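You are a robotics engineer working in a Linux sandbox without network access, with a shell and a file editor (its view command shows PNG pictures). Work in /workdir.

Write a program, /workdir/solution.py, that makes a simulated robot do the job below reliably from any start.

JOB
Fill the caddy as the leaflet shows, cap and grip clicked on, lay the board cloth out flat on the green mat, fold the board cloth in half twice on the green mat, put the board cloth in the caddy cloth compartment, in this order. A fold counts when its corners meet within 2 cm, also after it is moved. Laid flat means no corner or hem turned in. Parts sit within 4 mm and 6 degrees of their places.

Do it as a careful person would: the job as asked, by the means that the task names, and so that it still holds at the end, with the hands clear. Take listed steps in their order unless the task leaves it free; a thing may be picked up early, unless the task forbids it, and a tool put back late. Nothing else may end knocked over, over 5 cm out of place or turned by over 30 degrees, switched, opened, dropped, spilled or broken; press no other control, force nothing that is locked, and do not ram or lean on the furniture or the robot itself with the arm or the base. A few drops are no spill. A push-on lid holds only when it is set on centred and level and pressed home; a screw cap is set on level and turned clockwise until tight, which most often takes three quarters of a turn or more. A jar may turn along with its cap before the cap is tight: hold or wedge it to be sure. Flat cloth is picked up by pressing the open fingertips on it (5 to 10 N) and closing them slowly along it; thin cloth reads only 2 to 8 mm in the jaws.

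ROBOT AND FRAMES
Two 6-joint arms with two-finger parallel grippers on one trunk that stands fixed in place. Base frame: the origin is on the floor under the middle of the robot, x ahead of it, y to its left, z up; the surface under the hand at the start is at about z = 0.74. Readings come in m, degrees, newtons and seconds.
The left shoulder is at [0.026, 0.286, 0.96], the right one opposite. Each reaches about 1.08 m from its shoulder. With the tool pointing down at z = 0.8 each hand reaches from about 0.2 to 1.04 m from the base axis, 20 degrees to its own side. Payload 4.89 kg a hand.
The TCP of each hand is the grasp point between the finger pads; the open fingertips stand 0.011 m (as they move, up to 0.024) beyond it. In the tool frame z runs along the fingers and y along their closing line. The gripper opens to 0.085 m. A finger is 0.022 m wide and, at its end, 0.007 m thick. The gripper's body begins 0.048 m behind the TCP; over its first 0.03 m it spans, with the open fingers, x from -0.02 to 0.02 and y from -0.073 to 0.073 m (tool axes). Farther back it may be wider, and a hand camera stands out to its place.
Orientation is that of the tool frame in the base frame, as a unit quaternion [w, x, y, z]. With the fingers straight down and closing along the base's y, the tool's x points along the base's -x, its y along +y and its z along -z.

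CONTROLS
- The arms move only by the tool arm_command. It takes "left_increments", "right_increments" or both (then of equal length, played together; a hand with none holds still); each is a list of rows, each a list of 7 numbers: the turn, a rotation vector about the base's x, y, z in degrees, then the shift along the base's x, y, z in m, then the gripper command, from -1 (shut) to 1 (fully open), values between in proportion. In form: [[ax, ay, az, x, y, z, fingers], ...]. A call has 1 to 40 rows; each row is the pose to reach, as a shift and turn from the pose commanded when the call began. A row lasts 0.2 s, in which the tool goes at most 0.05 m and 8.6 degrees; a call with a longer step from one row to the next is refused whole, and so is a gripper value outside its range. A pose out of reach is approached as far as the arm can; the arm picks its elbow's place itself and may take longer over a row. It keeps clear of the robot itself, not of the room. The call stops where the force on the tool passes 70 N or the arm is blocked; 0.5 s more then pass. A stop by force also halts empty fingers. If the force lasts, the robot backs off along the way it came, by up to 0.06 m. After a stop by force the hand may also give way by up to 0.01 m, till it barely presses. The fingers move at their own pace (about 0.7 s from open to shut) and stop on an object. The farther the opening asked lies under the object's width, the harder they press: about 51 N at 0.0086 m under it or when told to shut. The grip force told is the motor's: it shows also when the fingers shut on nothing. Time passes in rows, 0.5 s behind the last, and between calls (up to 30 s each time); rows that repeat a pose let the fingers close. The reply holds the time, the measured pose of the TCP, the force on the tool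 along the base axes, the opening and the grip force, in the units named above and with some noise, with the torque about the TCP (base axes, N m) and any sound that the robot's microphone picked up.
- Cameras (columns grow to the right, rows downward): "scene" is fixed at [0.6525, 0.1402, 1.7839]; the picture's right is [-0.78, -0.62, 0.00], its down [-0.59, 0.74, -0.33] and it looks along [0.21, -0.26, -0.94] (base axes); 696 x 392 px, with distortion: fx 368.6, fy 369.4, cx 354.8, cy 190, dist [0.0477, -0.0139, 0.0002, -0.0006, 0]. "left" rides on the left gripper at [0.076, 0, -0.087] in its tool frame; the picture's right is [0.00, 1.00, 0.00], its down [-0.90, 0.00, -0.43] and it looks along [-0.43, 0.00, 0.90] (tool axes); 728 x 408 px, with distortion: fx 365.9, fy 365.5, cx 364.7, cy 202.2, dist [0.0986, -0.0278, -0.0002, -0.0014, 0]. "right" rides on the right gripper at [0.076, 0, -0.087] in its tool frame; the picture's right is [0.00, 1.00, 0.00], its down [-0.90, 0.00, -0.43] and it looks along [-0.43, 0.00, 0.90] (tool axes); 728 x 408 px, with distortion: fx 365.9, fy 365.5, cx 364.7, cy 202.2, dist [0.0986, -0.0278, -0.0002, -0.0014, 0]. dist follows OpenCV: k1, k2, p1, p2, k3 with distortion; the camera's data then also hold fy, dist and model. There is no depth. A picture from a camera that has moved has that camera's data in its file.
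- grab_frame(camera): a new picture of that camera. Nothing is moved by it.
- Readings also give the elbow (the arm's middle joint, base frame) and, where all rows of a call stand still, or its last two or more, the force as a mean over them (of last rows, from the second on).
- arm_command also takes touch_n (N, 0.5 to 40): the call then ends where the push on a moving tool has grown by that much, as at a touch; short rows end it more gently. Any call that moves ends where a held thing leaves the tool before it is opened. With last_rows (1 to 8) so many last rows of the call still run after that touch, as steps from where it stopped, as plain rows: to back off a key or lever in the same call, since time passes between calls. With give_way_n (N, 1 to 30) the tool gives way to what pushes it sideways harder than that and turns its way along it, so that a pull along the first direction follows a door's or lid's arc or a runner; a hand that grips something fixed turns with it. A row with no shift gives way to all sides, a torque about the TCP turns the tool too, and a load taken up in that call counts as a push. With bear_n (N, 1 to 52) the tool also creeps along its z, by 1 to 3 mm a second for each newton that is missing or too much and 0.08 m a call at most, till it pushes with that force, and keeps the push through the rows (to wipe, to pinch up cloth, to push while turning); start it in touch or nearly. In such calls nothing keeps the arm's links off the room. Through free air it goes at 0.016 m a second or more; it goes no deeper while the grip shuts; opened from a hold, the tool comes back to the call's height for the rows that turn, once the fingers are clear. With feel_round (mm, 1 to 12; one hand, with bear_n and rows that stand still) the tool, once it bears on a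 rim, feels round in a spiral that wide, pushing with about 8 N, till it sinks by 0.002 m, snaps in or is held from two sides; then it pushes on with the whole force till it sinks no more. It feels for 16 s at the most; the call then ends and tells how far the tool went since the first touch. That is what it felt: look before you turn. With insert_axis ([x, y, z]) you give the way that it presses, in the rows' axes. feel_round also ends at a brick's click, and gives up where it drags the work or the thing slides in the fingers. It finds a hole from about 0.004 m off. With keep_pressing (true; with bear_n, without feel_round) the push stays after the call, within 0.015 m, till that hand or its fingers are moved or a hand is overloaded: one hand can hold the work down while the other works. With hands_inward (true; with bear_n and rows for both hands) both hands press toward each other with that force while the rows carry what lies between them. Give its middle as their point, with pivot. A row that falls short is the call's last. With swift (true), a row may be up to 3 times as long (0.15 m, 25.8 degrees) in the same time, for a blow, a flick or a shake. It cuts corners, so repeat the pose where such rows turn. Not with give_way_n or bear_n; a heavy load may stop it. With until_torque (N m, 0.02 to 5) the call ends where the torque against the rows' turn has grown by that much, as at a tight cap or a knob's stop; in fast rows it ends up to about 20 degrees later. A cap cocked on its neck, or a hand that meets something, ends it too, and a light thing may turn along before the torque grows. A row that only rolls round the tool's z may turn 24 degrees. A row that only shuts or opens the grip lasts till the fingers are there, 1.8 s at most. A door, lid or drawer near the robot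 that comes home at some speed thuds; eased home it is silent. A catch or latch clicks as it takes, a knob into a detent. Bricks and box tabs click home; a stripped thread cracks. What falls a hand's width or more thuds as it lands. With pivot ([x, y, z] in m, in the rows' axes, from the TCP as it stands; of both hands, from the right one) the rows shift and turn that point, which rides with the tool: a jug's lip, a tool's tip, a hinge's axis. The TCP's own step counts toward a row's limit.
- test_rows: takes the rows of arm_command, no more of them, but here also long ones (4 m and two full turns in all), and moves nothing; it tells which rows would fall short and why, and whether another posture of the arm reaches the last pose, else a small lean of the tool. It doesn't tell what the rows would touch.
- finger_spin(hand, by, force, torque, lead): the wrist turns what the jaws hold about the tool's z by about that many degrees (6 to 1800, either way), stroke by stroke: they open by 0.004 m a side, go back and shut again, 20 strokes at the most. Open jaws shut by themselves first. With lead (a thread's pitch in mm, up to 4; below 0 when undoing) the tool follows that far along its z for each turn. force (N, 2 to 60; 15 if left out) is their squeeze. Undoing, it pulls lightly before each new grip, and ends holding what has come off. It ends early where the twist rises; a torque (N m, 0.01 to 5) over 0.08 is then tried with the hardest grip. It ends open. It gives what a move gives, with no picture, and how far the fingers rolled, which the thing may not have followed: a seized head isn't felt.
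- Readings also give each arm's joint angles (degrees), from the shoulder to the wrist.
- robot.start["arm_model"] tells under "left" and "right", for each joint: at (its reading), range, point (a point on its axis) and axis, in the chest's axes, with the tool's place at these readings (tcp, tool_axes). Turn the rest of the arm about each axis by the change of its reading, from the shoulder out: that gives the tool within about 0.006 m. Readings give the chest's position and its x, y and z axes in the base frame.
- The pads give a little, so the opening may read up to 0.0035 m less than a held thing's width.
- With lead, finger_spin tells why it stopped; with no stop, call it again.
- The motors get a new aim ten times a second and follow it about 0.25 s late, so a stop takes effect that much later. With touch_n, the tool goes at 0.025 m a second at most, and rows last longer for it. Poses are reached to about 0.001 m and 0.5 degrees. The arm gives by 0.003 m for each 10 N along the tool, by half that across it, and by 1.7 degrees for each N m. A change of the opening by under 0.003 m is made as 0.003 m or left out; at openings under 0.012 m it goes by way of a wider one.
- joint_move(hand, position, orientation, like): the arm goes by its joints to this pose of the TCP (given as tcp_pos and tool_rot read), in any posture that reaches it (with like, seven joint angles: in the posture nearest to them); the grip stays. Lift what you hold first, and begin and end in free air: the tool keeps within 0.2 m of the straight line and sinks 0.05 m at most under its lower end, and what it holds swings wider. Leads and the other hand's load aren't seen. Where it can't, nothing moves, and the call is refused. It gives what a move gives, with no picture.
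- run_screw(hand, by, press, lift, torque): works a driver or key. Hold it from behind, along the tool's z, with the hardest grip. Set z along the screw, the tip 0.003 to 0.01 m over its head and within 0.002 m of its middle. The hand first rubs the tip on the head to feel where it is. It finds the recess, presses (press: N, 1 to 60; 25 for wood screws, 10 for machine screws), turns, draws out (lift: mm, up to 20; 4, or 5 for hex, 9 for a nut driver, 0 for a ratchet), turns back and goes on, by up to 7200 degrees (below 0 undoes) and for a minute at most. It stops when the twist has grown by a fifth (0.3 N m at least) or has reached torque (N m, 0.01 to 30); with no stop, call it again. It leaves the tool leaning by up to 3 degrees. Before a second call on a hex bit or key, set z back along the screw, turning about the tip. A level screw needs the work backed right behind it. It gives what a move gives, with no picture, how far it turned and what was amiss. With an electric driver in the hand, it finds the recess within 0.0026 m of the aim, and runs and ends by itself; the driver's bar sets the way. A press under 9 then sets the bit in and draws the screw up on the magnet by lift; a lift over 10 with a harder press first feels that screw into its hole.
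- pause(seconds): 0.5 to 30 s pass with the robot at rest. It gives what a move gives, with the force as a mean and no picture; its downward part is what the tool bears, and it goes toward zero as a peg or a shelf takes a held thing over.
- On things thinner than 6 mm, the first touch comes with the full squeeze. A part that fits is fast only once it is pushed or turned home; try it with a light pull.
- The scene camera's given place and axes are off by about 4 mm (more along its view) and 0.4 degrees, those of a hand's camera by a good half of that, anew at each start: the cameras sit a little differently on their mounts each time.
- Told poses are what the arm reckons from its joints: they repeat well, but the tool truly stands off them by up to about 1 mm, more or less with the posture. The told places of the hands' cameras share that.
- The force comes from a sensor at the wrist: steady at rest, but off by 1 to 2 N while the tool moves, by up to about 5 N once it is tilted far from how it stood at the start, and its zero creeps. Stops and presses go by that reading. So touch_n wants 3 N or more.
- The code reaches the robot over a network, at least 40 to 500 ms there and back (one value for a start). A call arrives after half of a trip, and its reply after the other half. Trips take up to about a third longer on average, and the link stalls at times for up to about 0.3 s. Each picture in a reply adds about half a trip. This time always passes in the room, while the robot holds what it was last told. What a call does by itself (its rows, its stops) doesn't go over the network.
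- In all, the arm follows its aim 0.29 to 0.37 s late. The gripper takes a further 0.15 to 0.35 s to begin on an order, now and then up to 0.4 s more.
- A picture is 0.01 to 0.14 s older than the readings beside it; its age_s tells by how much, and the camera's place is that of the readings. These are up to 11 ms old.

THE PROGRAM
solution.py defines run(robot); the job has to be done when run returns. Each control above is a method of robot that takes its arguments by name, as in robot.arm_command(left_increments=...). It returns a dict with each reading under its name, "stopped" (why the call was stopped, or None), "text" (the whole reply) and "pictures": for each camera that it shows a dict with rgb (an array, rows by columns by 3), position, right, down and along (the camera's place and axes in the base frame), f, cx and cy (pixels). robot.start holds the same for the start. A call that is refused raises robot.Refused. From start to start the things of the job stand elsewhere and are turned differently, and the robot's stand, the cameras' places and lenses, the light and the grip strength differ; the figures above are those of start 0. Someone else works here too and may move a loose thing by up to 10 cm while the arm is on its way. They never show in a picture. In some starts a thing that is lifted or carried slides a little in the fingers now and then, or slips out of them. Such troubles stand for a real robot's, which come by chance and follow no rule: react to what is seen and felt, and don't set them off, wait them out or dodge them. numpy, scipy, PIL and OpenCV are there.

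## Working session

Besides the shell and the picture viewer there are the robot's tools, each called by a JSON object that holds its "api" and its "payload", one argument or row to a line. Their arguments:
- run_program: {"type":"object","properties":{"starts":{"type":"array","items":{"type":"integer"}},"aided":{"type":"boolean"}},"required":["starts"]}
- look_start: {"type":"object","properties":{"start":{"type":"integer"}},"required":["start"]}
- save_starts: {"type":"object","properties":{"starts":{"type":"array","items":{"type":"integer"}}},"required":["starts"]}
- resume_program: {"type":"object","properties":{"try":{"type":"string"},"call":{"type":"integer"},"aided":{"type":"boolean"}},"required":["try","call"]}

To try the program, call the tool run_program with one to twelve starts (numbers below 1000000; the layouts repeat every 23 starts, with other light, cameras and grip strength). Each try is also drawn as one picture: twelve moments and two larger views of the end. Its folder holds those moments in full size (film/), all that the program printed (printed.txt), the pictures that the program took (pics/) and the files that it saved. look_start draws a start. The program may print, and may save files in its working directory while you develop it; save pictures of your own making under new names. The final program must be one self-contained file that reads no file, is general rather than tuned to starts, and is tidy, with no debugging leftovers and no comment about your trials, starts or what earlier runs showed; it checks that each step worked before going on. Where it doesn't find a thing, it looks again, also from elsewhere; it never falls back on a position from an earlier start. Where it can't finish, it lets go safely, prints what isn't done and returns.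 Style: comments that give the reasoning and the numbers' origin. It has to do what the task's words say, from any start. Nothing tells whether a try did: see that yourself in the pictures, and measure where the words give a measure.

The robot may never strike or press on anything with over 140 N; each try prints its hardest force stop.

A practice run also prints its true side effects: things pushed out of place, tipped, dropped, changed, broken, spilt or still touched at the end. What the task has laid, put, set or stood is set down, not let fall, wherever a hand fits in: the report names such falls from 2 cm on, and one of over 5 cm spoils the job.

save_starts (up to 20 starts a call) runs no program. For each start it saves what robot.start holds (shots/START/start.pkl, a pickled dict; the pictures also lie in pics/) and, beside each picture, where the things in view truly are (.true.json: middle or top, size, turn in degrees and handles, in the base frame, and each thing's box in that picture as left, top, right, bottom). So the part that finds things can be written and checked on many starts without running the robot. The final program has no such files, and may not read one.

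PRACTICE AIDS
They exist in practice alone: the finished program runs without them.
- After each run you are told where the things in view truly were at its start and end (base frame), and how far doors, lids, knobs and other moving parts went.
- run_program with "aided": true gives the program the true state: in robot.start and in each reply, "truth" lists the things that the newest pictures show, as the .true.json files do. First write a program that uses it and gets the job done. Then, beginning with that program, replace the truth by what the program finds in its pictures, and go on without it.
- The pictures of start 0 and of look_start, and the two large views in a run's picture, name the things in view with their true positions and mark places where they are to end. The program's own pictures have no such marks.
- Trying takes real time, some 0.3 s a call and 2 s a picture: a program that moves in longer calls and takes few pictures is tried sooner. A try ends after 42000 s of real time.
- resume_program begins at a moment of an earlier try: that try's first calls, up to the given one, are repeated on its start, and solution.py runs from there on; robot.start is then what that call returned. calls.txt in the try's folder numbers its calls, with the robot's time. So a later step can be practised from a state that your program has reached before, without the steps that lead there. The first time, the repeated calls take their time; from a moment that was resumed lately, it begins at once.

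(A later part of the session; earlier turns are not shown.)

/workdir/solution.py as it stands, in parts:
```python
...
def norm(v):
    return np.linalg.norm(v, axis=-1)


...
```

```bash
cd /workdir; cp solution.py dev/final_139.py; cp -r src dev/src_139; python3 -c "import solution; print(solution.PATIENCE)"
```

```text
10000
```

{"api": "run_program", "payload": {
  "starts": [218,219,220,221,222,223,224,225,226,227,228,229]
}}

```text
start 218: the program ran to its end; ended at 1197 s after 498 calls; force stops 0; side effects: none; picture: runs/139_start218/film.png
truly, at the start (base frame, m): kit caddy middle [0.781, -0.127, 0.76], turned 167.0 degrees; kit pen middle [0.945, -0.428, 0.812], turned -90.0 degrees; kit pen middle [0.945, -0.336, 0.812], turned -90.0 degrees; kit pen middle [0.945, -0.474, 0.812], turned -90.0 degrees; kit pen middle [0.945, -0.382, 0.812], turned -90.0 degrees; cleaner bottle middle [0.87, -0.523, 0.798], turned -34.0 degrees; eraser pad middle [0.756, -0.466, 0.751], turned 89.0 degrees; spray cap middle [0.966, -0.162, 0.755], turned -58.0 degrees; eraser grip middle [1.066, -0.376, 0.751], turned -135.0 degrees; board cloth middle [0.834, 0.303, 0.76], its own corners [[0.743, 0.262, 0.743], [0.836, 0.3, 0.741], [0.885, 0.395, 0.749], [0.846, 0.228, 0.743]], 23% lying open; green mat top [0.835, 0.108, 0.742], turned -90.0 degrees; caddy cloth compartment top [0.793, -0.076, 0.746], turned 167.0 degrees
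truly, at the end (base frame, m): kit caddy middle [0.754, -0.292, 0.758], turned -90.0 degrees; kit pen middle [0.888, -0.209, 0.812], turned 25.0 degrees; kit pen middle [0.888, -0.245, 0.812], turned 36.0 degrees; kit pen middle [0.888, -0.281, 0.812], turned 25.0 degrees; kit pen middle [0.889, -0.318, 0.812], turned 18.0 degrees; cleaner bottle middle [0.858, -0.366, 0.803], turned 92.0 degrees; eraser pad middle [0.836, -0.258, 0.782], turned -90.0 degrees; spray cap middle [0.858, -0.366, 0.851], turned 42.0 degrees; eraser grip middle [0.836, -0.258, 0.797], turned -90.0 degrees; board cloth middle [0.701, -0.291, 0.749], its own corners [[0.64, -0.221, 0.745], [0.628, -0.221, 0.75], [0.626, -0.221, 0.749], [0.627, -0.228, 0.747]], 25% lying open; green mat top [0.835, 0.108, 0.742], turned -90.0 degrees; caddy cloth compartment top [0.702, -0.293, 0.744], turned -90.0 degrees
Looking again, because the pad has slipped.
Looking again, because the pad has slipped.
The cloth is folded and stowed, at attempt 1.

start 219: the program ran to its end; ended at 4792 s after 1697 calls; force stops 0; side effects: none; picture: runs/139_start219/film.png
truly, at the start (base frame, m): kit caddy middle [0.853, -0.157, 0.76], turned 156.0 degrees; kit pen middle [0.945, -0.478, 0.812], turned -90.0 degrees; kit pen middle [0.945, -0.386, 0.812], turned -90.0 degrees; kit pen middle [0.945, -0.524, 0.812], turned -90.0 degrees; kit pen middle [0.945, -0.432, 0.812], turned -90.0 degrees; cleaner bottle middle [1.102, -0.404, 0.798], turned 13.0 degrees; eraser pad middle [0.718, -0.5, 0.751], turned -18.0 degrees; spray cap middle [0.838, -0.606, 0.755], turned 59.0 degrees; eraser grip middle [0.686, -0.398, 0.751], turned -14.0 degrees; board cloth middle [0.832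, 0.259, 0.759], its own corners [[0.74, 0.218, 0.743], [0.835, 0.244, 0.741], [0.939, 0.362, 0.741], [0.846, 0.171, 0.755]], 21% lying open; green mat top [0.835, 0.058, 0.742], turned -90.0 degrees; caddy cloth compartment top [0.874, -0.11, 0.746], turned 156.0 degrees
truly, at the end (base frame, m): kit caddy middle [0.754, -0.301, 0.758], turned -91.0 degrees; kit pen middle [0.89, -0.22, 0.812], turned 35.0 degrees; kit pen middle [0.889, -0.257, 0.812], turned 40.0 degrees; kit pen middle [0.889, -0.292, 0.812], turned 25.0 degrees; kit pen middle [0.888, -0.329, 0.812], turned 19.0 degrees; cleaner bottle middle [0.857, -0.376, 0.803], turned 136.0 degrees; eraser pad middle [0.837, -0.267, 0.782], turned 89.0 degrees; spray cap middle [0.857, -0.376, 0.851], turned -160.0 degrees; eraser grip middle [0.837, -0.267, 0.797], turned 89.0 degrees; board cloth middle [0.699, -0.294, 0.748], its own corners [[0.625, -0.231, 0.748], [0.624, -0.222, 0.748], [0.628, -0.219, 0.752], [0.638, -0.223, 0.745]], 26% lying open; green mat top [0.835, 0.058, 0.742], turned -90.0 degrees; caddy cloth compartment top [0.702, -0.3, 0.744], turned -91.0 degrees
The cloth is folded and stowed, at attempt 5.

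start 220: the program ran to its end; ended at 2367 s after 960 calls; force stops 0; side effects: none; picture: runs/139_start220/film.png
truly, at the start (base frame, m): kit caddy middle [0.765, -0.077, 0.76], turned -157.0 degrees; kit pen middle [0.945, -0.428, 0.812], turned -90.0 degrees; kit pen middle [0.945, -0.336, 0.812], turned -90.0 degrees; kit pen middle [0.945, -0.474, 0.812], turned -90.0 degrees; kit pen middle [0.945, -0.382, 0.812], turned -90.0 degrees; cleaner bottle middle [0.974, -0.558, 0.798], turned 176.0 degrees; eraser pad middle [0.7, -0.323, 0.751], turned -18.0 degrees; spray cap middle [0.797, -0.525, 0.755], turned -133.0 degrees; eraser grip middle [0.837, -0.413, 0.751], turned 146.0 degrees; board cloth middle [0.836, 0.305, 0.762], its own corners [[0.749, 0.251, 0.743], [0.848, 0.287, 0.741], [0.877, 0.395, 0.743], [0.868, 0.23, 0.743]], 19% lying open; green mat top [0.835, 0.108, 0.742], turned -90.0 degrees; caddy cloth compartment top [0.744, -0.029, 0.746], turned -157.0 degrees
truly, at the end (base frame, m): kit caddy middle [0.754, -0.292, 0.758], turned -90.0 degrees; kit pen middle [0.888, -0.211, 0.812], turned -9.0 degrees; kit pen middle [0.888, -0.247, 0.812], turned 40.0 degrees; kit pen middle [0.888, -0.283, 0.812], turned 3.0 degrees; kit pen middle [0.888, -0.319, 0.812], turned -7.0 degrees; cleaner bottle middle [0.858, -0.366, 0.803], turned -100.0 degrees; eraser pad middle [0.837, -0.258, 0.782], turned 90.0 degrees; spray cap middle [0.858, -0.366, 0.851], turned -33.0 degrees; eraser grip middle [0.837, -0.258, 0.797], turned -90.0 degrees; board cloth middle [0.7, -0.289, 0.748], its own corners [[0.627, -0.222, 0.749], [0.641, -0.219, 0.745], [0.635, -0.215, 0.752], [0.626, -0.22, 0.75]], 27% lying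 open; green mat top [0.835, 0.108, 0.742], turned -90.0 degrees; caddy cloth compartment top [0.702, -0.292, 0.744], turned -90.0 degrees
Looking again, because the pad has slipped.
Looking again, because the bottle has slipped.
The cloth is folded and stowed, at attempt 6.

start 221: the program ran to its end; ended at 1110 s after 477 calls; force stops 0; side effects: none; picture: runs/139_start221/film.png
truly, at the start (base frame, m): kit caddy middle [0.879, -0.101, 0.76], turned 162.0 degrees; kit pen middle [0.945, -0.428, 0.812], turned -90.0 degrees; kit pen middle [0.945, -0.336, 0.812], turned -90.0 degrees; kit pen middle [0.945, -0.474, 0.812], turned -90.0 degrees; kit pen middle [0.945, -0.382, 0.812], turned -90.0 degrees; cleaner bottle middle [0.699, -0.504, 0.798], turned -116.0 degrees; eraser pad middle [0.641, -0.366, 0.751], turned 87.0 degrees; spray cap middle [1.026, -0.375, 0.755], turned 13.0 degrees; eraser grip middle [0.819, -0.423, 0.751], turned 100.0 degrees; board cloth middle [0.777, 0.317, 0.756], its own corners [[0.678, 0.297, 0.741], [0.766, 0.324, 0.741], [0.863, 0.415, 0.742], [0.778, 0.241, 0.743]], 28% lying open; green mat top [0.835, 0.108, 0.742], turned -90.0 degrees; caddy cloth compartment top [0.896, -0.052, 0.746], turned 162.0 degrees
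truly, at the end (base frame, m): kit caddy middle [0.755, -0.293, 0.758], turned -90.0 degrees; kit pen middle [0.889, -0.21, 0.812], turned 28.0 degrees; kit pen middle [0.889, -0.246, 0.812], turned 40.0 degrees; kit pen middle [0.889, -0.282, 0.812], turned 21.0 degrees; kit pen middle [0.889, -0.318, 0.812], turned 22.0 degrees; cleaner bottle middle [0.86, -0.366, 0.803], turned 25.0 degrees; eraser pad middle [0.836, -0.258, 0.782], turned -90.0 degrees; spray cap middle [0.86, -0.366, 0.851], turned 141.0 degrees; eraser grip middle [0.836, -0.258, 0.797], turned -90.0 degrees; board cloth middle [0.708, -0.283, 0.748], its own corners [[0.642, -0.207, 0.749], [0.642, -0.209, 0.751], [0.657, -0.204, 0.745], [0.641, -0.208, 0.747]], 26% lying open; green mat top [0.835, 0.108, 0.742], turned -90.0 degrees; caddy cloth compartment top [0.703, -0.293, 0.744], turned -90.0 degrees
The cloth is folded and stowed, at attempt 1.

start 222: the program ran to its end; ended at 4640 s after 1741 calls; force stops 0; side effects: none; picture: runs/139_start222/film.png
truly, at the start (base frame, m): kit caddy middle [0.804, -0.075, 0.76], turned -117.0 degrees; kit pen middle [0.945, -0.428, 0.812], turned -90.0 degrees; kit pen middle [0.945, -0.336, 0.812], turned -90.0 degrees; kit pen middle [0.945, -0.474, 0.812], turned -90.0 degrees; kit pen middle [0.945, -0.382, 0.812], turned -90.0 degrees; cleaner bottle middle [1.066, -0.413, 0.798], turned -94.0 degrees; eraser pad middle [0.724, -0.311, 0.751], turned 73.0 degrees; spray cap middle [0.892, -0.27, 0.755], turned 34.0 degrees; eraser grip middle [0.875, -0.367, 0.751], turned 83.0 degrees; board cloth middle [0.864, 0.303, 0.761], its own corners [[0.786, 0.222, 0.746], [0.854, 0.292, 0.741], [0.876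, 0.432, 0.741], [0.848, 0.232, 0.782]], 20% lying open; green mat top [0.835, 0.108, 0.742], turned -90.0 degrees; caddy cloth compartment top [0.758, -0.052, 0.746], turned -117.0 degrees
truly, at the end (base frame, m): kit caddy middle [0.753, -0.295, 0.758], turned -89.0 degrees; kit pen middle [0.886, -0.211, 0.812], turned -35.0 degrees; kit pen middle [0.887, -0.248, 0.812], turned 37.0 degrees; kit pen middle [0.887, -0.283, 0.812], turned -4.0 degrees; kit pen middle [0.888, -0.32, 0.812], turned -6.0 degrees; cleaner bottle middle [0.859, -0.368, 0.803], turned -52.0 degrees; eraser pad middle [0.835, -0.259, 0.782], turned 91.0 degrees; spray cap middle [0.859, -0.368, 0.851], turned 71.0 degrees; eraser grip middle [0.835, -0.259, 0.797], turned 90.0 degrees; board cloth middle [0.7, -0.296, 0.748], its own corners [[0.623, -0.229, 0.748], [0.624, -0.234, 0.748], [0.638, -0.226, 0.745], [0.629, -0.227, 0.748]], 26% lying open; green mat top [0.835, 0.108, 0.742], turned -90.0 degrees; caddy cloth compartment top [0.701, -0.296, 0.744], turned -89.0 degrees
The cloth is folded and stowed, at attempt 7.

start 223: the program ran to its end; ended at 759 s after 360 calls; force stops 0; side effects: none; picture: runs/139_start223/film.png
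truly, at the start (base frame, m): kit caddy middle [0.861, -0.049, 0.76], turned -146.0 degrees; kit pen middle [0.945, -0.428, 0.812], turned -90.0 degrees; kit pen middle [0.945, -0.336, 0.812], turned -90.0 degrees; kit pen middle [0.945, -0.474, 0.812], turned -90.0 degrees; kit pen middle [0.945, -0.382, 0.812], turned -90.0 degrees; cleaner bottle middle [1.096, -0.428, 0.798], turned 85.0 degrees; eraser pad middle [0.708, -0.369, 0.751], turned -89.0 degrees; spray cap middle [1.03, -0.331, 0.755], turned 135.0 degrees; eraser grip middle [0.734, -0.497, 0.751], turned -98.0 degrees; board cloth middle [0.871, 0.356, 0.758], its own corners [[0.759, 0.333, 0.741], [0.866, 0.318, 0.742], [0.961, 0.454, 0.743], [0.857, 0.277, 0.741]], 26% lying open; green mat top [0.835, 0.108, 0.742], turned -90.0 degrees
truly, at the end (base frame, m): kit caddy middle [0.753, -0.291, 0.758], turned -89.0 degrees; kit pen middle [0.887, -0.208, 0.812], turned 4.0 degrees; kit pen middle [0.887, -0.244, 0.812], turned 44.0 degrees; kit pen middle [0.887, -0.28, 0.812], turned 0.0 degrees; kit pen middle [0.888, -0.316, 0.812], turned -5.0 degrees; cleaner bottle middle [0.858, -0.363, 0.803], turned 153.0 degrees; eraser pad middle [0.836, -0.256, 0.782], turned -90.0 degrees; spray cap middle [0.858, -0.363, 0.851], turned -159.0 degrees; eraser grip middle [0.836, -0.256, 0.797], turned -90.0 degrees; board cloth middle [0.698, -0.287, 0.748], its own corners [[0.626, -0.217, 0.746], [0.625, -0.216, 0.748], [0.635, -0.208, 0.75], [0.641, -0.213, 0.745]], 28% lying open; green mat top [0.835, 0.108, 0.742], turned -90.0 degrees; caddy cloth compartment top [0.701, -0.292, 0.744], turned -89.0 degrees
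The cloth is folded and stowed, at attempt 1.

start 224: the program ran to its end; ended at 1174 s after 494 calls; force stops 0; side effects: none; picture: runs/139_start224/film.png
truly, at the start (base frame, m): kit caddy middle [0.802, -0.192, 0.759], turned -113.0 degrees; kit pen middle [0.945, -0.478, 0.812], turned -90.0 degrees; kit pen middle [0.945, -0.386, 0.812], turned -90.0 degrees; kit pen middle [0.945, -0.524, 0.812], turned -90.0 degrees; kit pen middle [0.945, -0.432, 0.812], turned -90.0 degrees; cleaner bottle middle [0.94, -0.602, 0.798], turned -160.0 degrees; eraser pad middle [0.636, -0.46, 0.751], turned 87.0 degrees; spray cap middle [0.831, -0.431, 0.755], turned -4.0 degrees; eraser grip middle [0.78, -0.587, 0.751], turned 138.0 degrees; board cloth middle [0.86, 0.245, 0.763], its own corners [[0.778, 0.173, 0.745], [0.845, 0.239, 0.741], [0.872, 0.368, 0.742], [0.866, 0.179, 0.743]], 19% lying open; green mat top [0.835, 0.058, 0.742], turned -90.0 degrees; caddy cloth compartment top [0.755, -0.171, 0.745], turned -113.0 degrees
truly, at the end (base frame, m): kit caddy middle [0.755, -0.301, 0.758], turned -91.0 degrees; kit pen middle [0.89, -0.22, 0.812], turned -23.0 degrees; kit pen middle [0.889, -0.256, 0.812], turned 20.0 degrees; kit pen middle [0.889, -0.293, 0.812], turned 2.0 degrees; kit pen middle [0.889, -0.328, 0.812], turned -5.0 degrees; cleaner bottle middle [0.858, -0.376, 0.803], turned -117.0 degrees; eraser pad middle [0.838, -0.267, 0.782], turned 89.0 degrees; spray cap middle [0.858, -0.376, 0.851], turned 30.0 degrees; eraser grip middle [0.838, -0.267, 0.797], turned -91.0 degrees; board cloth middle [0.701, -0.297, 0.748], its own corners [[0.626, -0.229, 0.748], [0.63, -0.228, 0.75], [0.64, -0.225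, 0.745], [0.628, -0.228, 0.746]], 27% lying open; green mat top [0.835, 0.058, 0.742], turned -90.0 degrees; caddy cloth compartment top [0.703, -0.3, 0.744], turned -91.0 degrees
The cloth is folded and stowed, at attempt 2.

start 225: the program ran to its end; ended at 966 s after 390 calls; force stops 0; side effects: none; picture: runs/139_start225/film.png
truly, at the start (base frame, m): kit caddy middle [0.794, -0.119, 0.759], turned -112.0 degrees; kit pen middle [0.945, -0.428, 0.812], turned -90.0 degrees; kit pen middle [0.945, -0.336, 0.812], turned -90.0 degrees; kit pen middle [0.945, -0.474, 0.812], turned -90.0 degrees; kit pen middle [0.945, -0.382, 0.812], turned -90.0 degrees; cleaner bottle middle [1.045, -0.321, 0.798], turned -108.0 degrees; eraser pad middle [0.74, -0.369, 0.751], turned 91.0 degrees; spray cap middle [1.022, -0.413, 0.755], turned -68.0 degrees; eraser grip middle [0.854, -0.412, 0.751], turned -12.0 degrees; board cloth middle [0.842, 0.327, 0.762], its own corners [[0.782, 0.236, 0.747], [0.821, 0.331, 0.741], [0.87, 0.465, 0.741], [0.839, 0.269, 0.764]], 19% lying open; green mat top [0.835, 0.108, 0.742], turned -90.0 degrees; caddy cloth compartment top [0.746, -0.099, 0.746], turned -112.0 degrees
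truly, at the end (base frame, m): kit caddy middle [0.757, -0.294, 0.758], turned -90.0 degrees; kit pen middle [0.891, -0.212, 0.812], turned -30.0 degrees; kit pen middle [0.891, -0.248, 0.812], turned 43.0 degrees; kit pen middle [0.891, -0.284, 0.812], turned 1.0 degrees; kit pen middle [0.891, -0.32, 0.812], turned -11.0 degrees; cleaner bottle middle [0.862, -0.369, 0.803], turned -78.0 degrees; eraser pad middle [0.838, -0.259, 0.782], turned 90.0 degrees; spray cap middle [0.862, -0.369, 0.851], turned -35.0 degrees; eraser grip middle [0.838, -0.259, 0.797], turned 90.0 degrees; board cloth middle [0.701, -0.29, 0.748], its own corners [[0.629, -0.221, 0.745], [0.629, -0.22, 0.749], [0.638, -0.214, 0.752], [0.642, -0.215, 0.745]], 27% lying open; green mat top [0.835, 0.108, 0.742], turned -90.0 degrees; caddy cloth compartment top [0.705, -0.295, 0.744], turned -90.0 degrees
The cloth is folded and stowed, at attempt 1.

start 226: the program ran to its end; ended at 8662 s after 3092 calls; force stops 0; side effects: none; picture: runs/139_start226/film.png
truly, at the start (base frame, m): kit caddy middle [0.745, -0.111, 0.76], turned -170.0 degrees; kit pen middle [0.945, -0.428, 0.812], turned -90.0 degrees; kit pen middle [0.945, -0.336, 0.812], turned -90.0 degrees; kit pen middle [0.945, -0.474, 0.812], turned -90.0 degrees; kit pen middle [0.945, -0.382, 0.812], turned -90.0 degrees; cleaner bottle middle [0.865, -0.376, 0.798], turned -69.0 degrees; eraser pad middle [1.04, -0.467, 0.751], turned -120.0 degrees; spray cap middle [0.687, -0.394, 0.755], turned 105.0 degrees; eraser grip middle [0.77, -0.488, 0.751], turned 153.0 degrees; board cloth middle [0.833, 0.367, 0.76], its own corners [[0.729, 0.318, 0.741], [0.835, 0.364, 0.741], [0.917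, 0.474, 0.741], [0.836, 0.306, 0.741]], 22% lying open; green mat top [0.835, 0.108, 0.742], turned -90.0 degrees; caddy cloth compartment top [0.735, -0.06, 0.746], turned -170.0 degrees
truly, at the end (base frame, m): kit caddy middle [0.755, -0.291, 0.758], turned -91.0 degrees; kit pen middle [0.89, -0.21, 0.812], turned 2.0 degrees; kit pen middle [0.889, -0.247, 0.812], turned 43.0 degrees; kit pen middle [0.889, -0.283, 0.812], turned 5.0 degrees; kit pen middle [0.888, -0.319, 0.812], turned -4.0 degrees; cleaner bottle middle [0.859, -0.366, 0.803], turned 24.0 degrees; eraser pad middle [0.836, -0.257, 0.782], turned 89.0 degrees; spray cap middle [0.859, -0.366, 0.851], turned -163.0 degrees; eraser grip middle [0.836, -0.257, 0.797], turned -90.0 degrees; board cloth middle [0.701, -0.285, 0.748], its own corners [[0.639, -0.214, 0.745], [0.626, -0.223, 0.748], [0.624, -0.214, 0.751], [0.631, -0.214, 0.751]], 26% lying open; green mat top [0.835, 0.108, 0.742], turned -90.0 degrees; caddy cloth compartment top [0.703, -0.291, 0.744], turned -91.0 degrees
The cloth is folded and stowed, at attempt 10.

start 227: the program ran to its end; ended at 160 s after 75 calls; force stops 0; side effects: none; picture: runs/139_start227/film.png
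truly, at the start (base frame, m): kit caddy middle [0.876, -0.032, 0.76], turned -152.0 degrees; kit pen middle [0.945, -0.428, 0.812], turned -90.0 degrees; kit pen middle [0.945, -0.336, 0.812], turned -90.0 degrees; kit pen middle [0.945, -0.474, 0.812], turned -90.0 degrees; kit pen middle [0.945, -0.382, 0.812], turned -90.0 degrees; cleaner bottle middle [1.022, -0.536, 0.798], turned -98.0 degrees; eraser pad middle [0.681, -0.345, 0.751], turned 91.0 degrees; spray cap middle [0.875, -0.475, 0.755], turned 24.0 degrees; eraser grip middle [0.797, -0.384, 0.751], turned 154.0 degrees; board cloth middle [0.835, 0.378, 0.76], its own corners [[0.767, 0.287, 0.741], [0.861, 0.357, 0.741], [0.846, 0.514, 0.741], [0.879, 0.317, 0.75]], 21% lying open; green mat top [0.835, 0.108, 0.742], turned -90.0 degrees; caddy cloth compartment top [0.852, 0.015, 0.747], turned -152.0 degrees
truly, at the end (base frame, m): kit caddy middle [0.797, -0.031, 0.76], turned -152.0 degrees; kit pen middle [0.945, -0.428, 0.812], turned -90.0 degrees; kit pen middle [0.945, -0.336, 0.812], turned -90.0 degrees; kit pen middle [0.945, -0.474, 0.812], turned -90.0 degrees; kit pen middle [0.945, -0.382, 0.812], turned -90.0 degrees; cleaner bottle middle [1.022, -0.536, 0.798], turned -98.0 degrees; eraser pad middle [0.787, 0.008, 0.758], turned 51.0 degrees; spray cap middle [0.875, -0.475, 0.755], turned 24.0 degrees; eraser grip middle [0.797, -0.384, 0.751], turned 154.0 degrees; board cloth middle [0.835, 0.378, 0.76], its own corners [[0.767, 0.287, 0.741], [0.861, 0.357, 0.741], [0.846, 0.514, 0.741], [0.879, 0.317, 0.75]], 21% lying open; green mat top [0.835, 0.108, 0.742], turned -90.0 degrees; caddy cloth compartment top [0.772, 0.015, 0.747], turned -152.0 degrees
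Looking again, because the pad has slipped.
Giving up, because the pad is nowhere to be seen. Not done: filling the caddy; spreading, folding and stowing the cloth.

start 228: the program ran to its end; ended at 1662 s after 664 calls; force stops 0; side effects: none; picture: runs/139_start228/film.png
truly, at the start (base frame, m): kit caddy middle [0.804, -0.158, 0.759], turned -97.0 degrees; kit pen middle [0.945, -0.478, 0.812], turned -90.0 degrees; kit pen middle [0.945, -0.386, 0.812], turned -90.0 degrees; kit pen middle [0.945, -0.524, 0.812], turned -90.0 degrees; kit pen middle [0.945, -0.432, 0.812], turned -90.0 degrees; cleaner bottle middle [1.039, -0.176, 0.798], turned 113.0 degrees; eraser pad middle [0.782, -0.405, 0.751], turned 174.0 degrees; spray cap middle [0.745, -0.338, 0.755], turned -43.0 degrees; eraser grip middle [0.836, -0.644, 0.751], turned -23.0 degrees; board cloth middle [0.867, 0.278, 0.762], its own corners [[0.743, 0.261, 0.743], [0.884, 0.273, 0.741], [0.904, 0.383, 0.741], [0.884, 0.178, 0.749]], 21% lying open; green mat top [0.835, 0.058, 0.742], turned -90.0 degrees; caddy cloth compartment top [0.753, -0.151, 0.746], turned -97.0 degrees
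truly, at the end (base frame, m): kit caddy middle [0.755, -0.3, 0.758], turned -90.0 degrees; kit pen middle [0.889, -0.217, 0.812], turned -38.0 degrees; kit pen middle [0.889, -0.253, 0.812], turned 43.0 degrees; kit pen middle [0.889, -0.289, 0.812], turned 1.0 degrees; kit pen middle [0.889, -0.325, 0.812], turned -9.0 degrees; cleaner bottle middle [0.86, -0.373, 0.803], turned 121.0 degrees; eraser pad middle [0.836, -0.266, 0.782], turned -90.0 degrees; spray cap middle [0.86, -0.373, 0.851], turned -29.0 degrees; eraser grip middle [0.836, -0.266, 0.797], turned 90.0 degrees; board cloth middle [0.699, -0.294, 0.748], its own corners [[0.626, -0.225, 0.745], [0.64, -0.219, 0.746], [0.634, -0.218, 0.751], [0.626, -0.223, 0.746]], 27% lying open; green mat top [0.835, 0.058, 0.742], turned -90.0 degrees; caddy cloth compartment top [0.703, -0.3, 0.744], turned -90.0 degrees
The cloth is folded and stowed, at attempt 3.

start 229: the program ran to its end; ended at 1525 s after 609 calls; force stops 0; side effects: none; picture: runs/139_start229/film.png
truly, at the start (base frame, m): kit caddy middle [0.828, -0.1, 0.76], turned -70.0 degrees; kit pen middle [0.945, -0.428, 0.812], turned -90.0 degrees; kit pen middle [0.945, -0.336, 0.812], turned -90.0 degrees; kit pen middle [0.945, -0.474, 0.812], turned -90.0 degrees; kit pen middle [0.945, -0.382, 0.812], turned -90.0 degrees; cleaner bottle middle [0.842, -0.543, 0.798], turned -91.0 degrees; eraser pad middle [0.645, -0.319, 0.751], turned 151.0 degrees; spray cap middle [0.68, -0.435, 0.755], turned 51.0 degrees; eraser grip middle [0.831, -0.327, 0.751], turned -60.0 degrees; board cloth middle [0.815, 0.403, 0.761], its own corners [[0.741, 0.312, 0.744], [0.815, 0.401, 0.741], [0.82, 0.545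, 0.741], [0.841, 0.337, 0.757]], 20% lying open; green mat top [0.835, 0.108, 0.742], turned -90.0 degrees; caddy cloth compartment top [0.779, -0.118, 0.745], turned -70.0 degrees
truly, at the end (base frame, m): kit caddy middle [0.755, -0.296, 0.758], turned -90.0 degrees; kit pen middle [0.889, -0.214, 0.812], turned -74.0 degrees; kit pen middle [0.889, -0.249, 0.812], turned 34.0 degrees; kit pen middle [0.889, -0.285, 0.812], turned -4.0 degrees; kit pen middle [0.889, -0.321, 0.812], turned -10.0 degrees; cleaner bottle middle [0.86, -0.37, 0.803], turned -81.0 degrees; eraser pad middle [0.839, -0.262, 0.782], turned 90.0 degrees; spray cap middle [0.86, -0.37, 0.851], turned 57.0 degrees; eraser grip middle [0.839, -0.262, 0.797], turned -90.0 degrees; board cloth middle [0.699, -0.29, 0.748], its own corners [[0.634, -0.215, 0.751], [0.64, -0.215, 0.746], [0.628, -0.218, 0.747], [0.625, -0.22, 0.75]], 28% lying open; green mat top [0.835, 0.108, 0.742], turned -90.0 degrees; caddy cloth compartment top [0.703, -0.296, 0.744], turned -90.0 degrees
The cloth is folded and stowed, at attempt 3.
```

```bash
cd /workdir; cmp solution.py runs/139_start218/solution.py && echo "solution.py is the tested one"; timeout 100 python3 - <<'EOF'
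import numpy as np,cv2,glob
C={218:[[640,-221,745],[628,-221,750],[626,-221,749],[627,-228,747]],219:[[625,-231,748],[624,-222,748],[628,-219,752],[638,-223,745]],
220:[[627,-222,749],[641,-219,745],[635,-215,752],[626,-220,750]],221:[[642,-207,749],[642,-209,751],[657,-204,745],[641,-208,747]],
222:[[623,-229,748],[624,-234,748],[638,-226,745],[629,-227,748]],223:[[626,-217,746],[625,-216,748],[635,-208,750],[641,-213,745]],
224:[[626,-229,748],[630,-228,750],[640,-225,745],[628,-228,746]],225:[[629,-221,745],[629,-220,749],[638,-214,752],[642,-215,745]],
226:[[639,-214,745],[626,-223,748],[624,-214,751],[631,-214,751]],228:[[626,-225,745],[640,-219,746],[634,-218,751],[626,-223,746]],
229:[[634,-215,751],[640,-215,746],[628,-218,747],[625,-220,750]]}
for s,c in C.items():
    c=np.array(c,float); print(s,'%.1f mm'%np.linalg.norm(c[:,None]-c,axis=2).max(),end='; ')
print(); print(sorted(glob.glob('runs/139_start227/film/*'))[-4:])
T=[]
for s in range(218,230):
    im=cv2.imread(sorted(glob.glob('runs/139_start%d/film/*.png'%s))[-1]); im=cv2.resize(im,(600,int(600*im.shape[0]/im.shape[1])))
    cv2.putText(im,str(s),(5,45),0,0.8,(0,0,255),2); T.append(im)
cv2.imwrite('dev/end139.png',np.vstack([np.hstack(T[k:k+3]) for k in range(0,12,3)]))
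EOF
```

```text
solution.py is the tested one
218 14.9 mm; 219 15.6 mm; 220 15.8 mm; 221 16.9 mm; 222 16.4 mm; 223 16.6 mm; 224 14.9 mm; 225 14.5 mm; 226 16.2 mm; 228 15.3 mm; 229 16.3 mm; 
['runs/139_start227/film/08_119s.png', 'runs/139_start227/film/09_136s.png', 'runs/139_start227/film/10_151s.png', 'runs/139_start227/film/11_160s.png']
```

View /workdir/dev/end139.png

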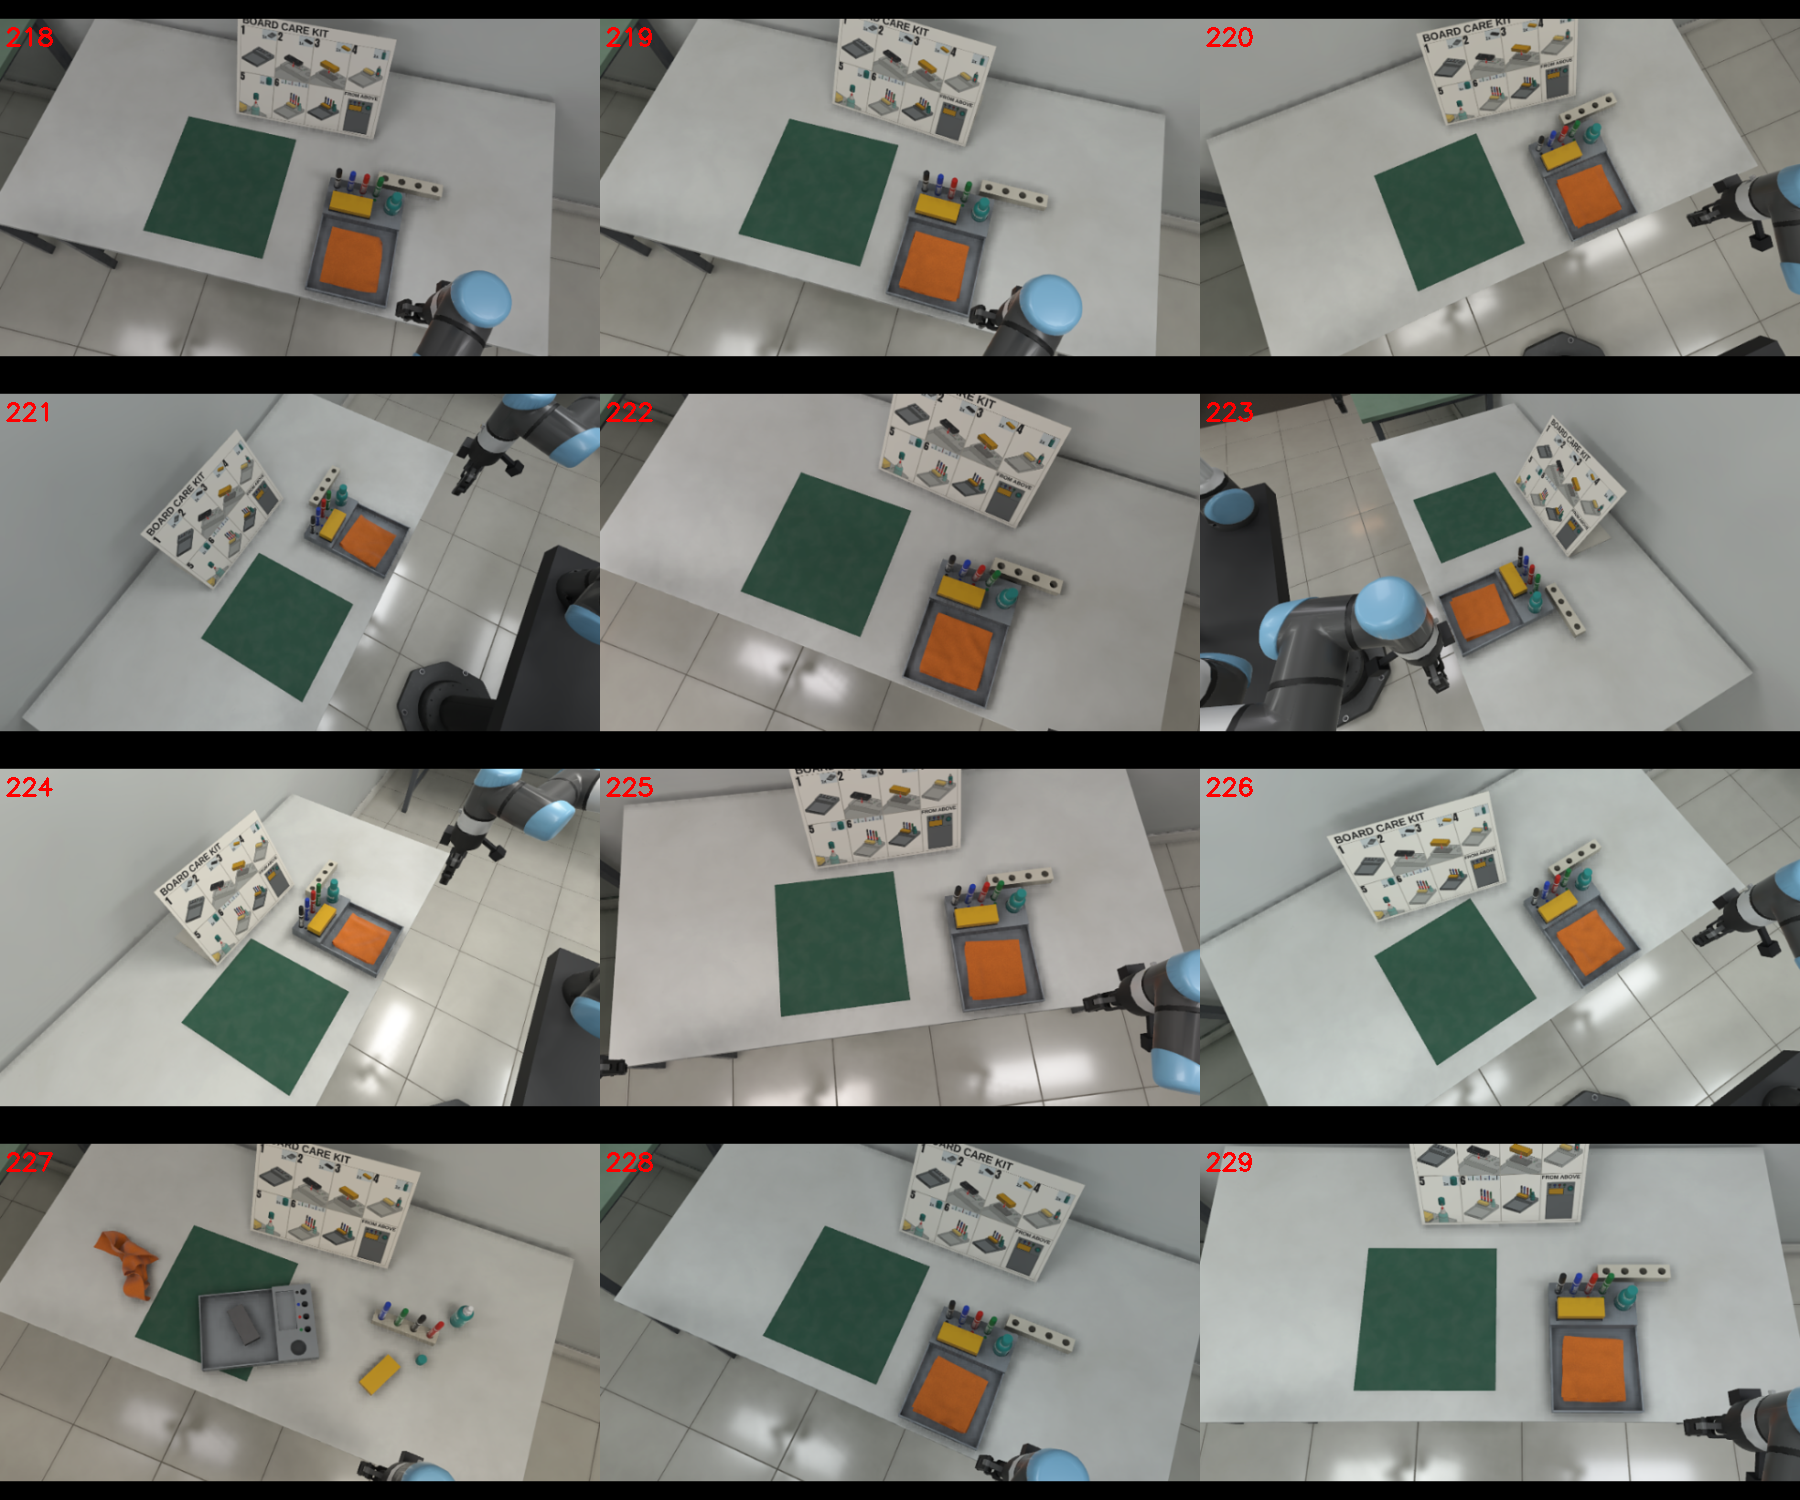

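View /workdir/runs/139_start227/film.png

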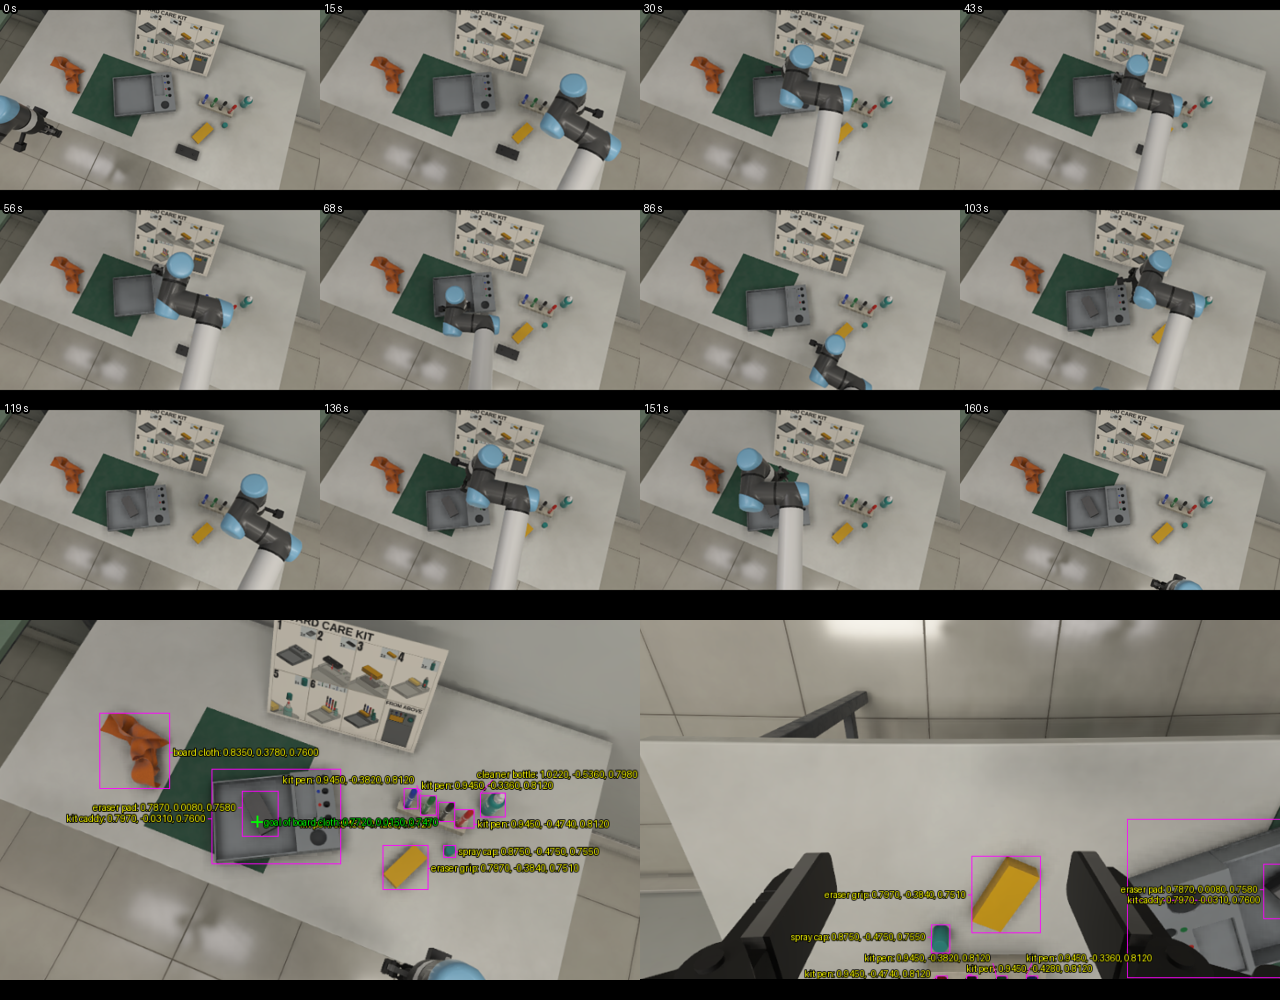

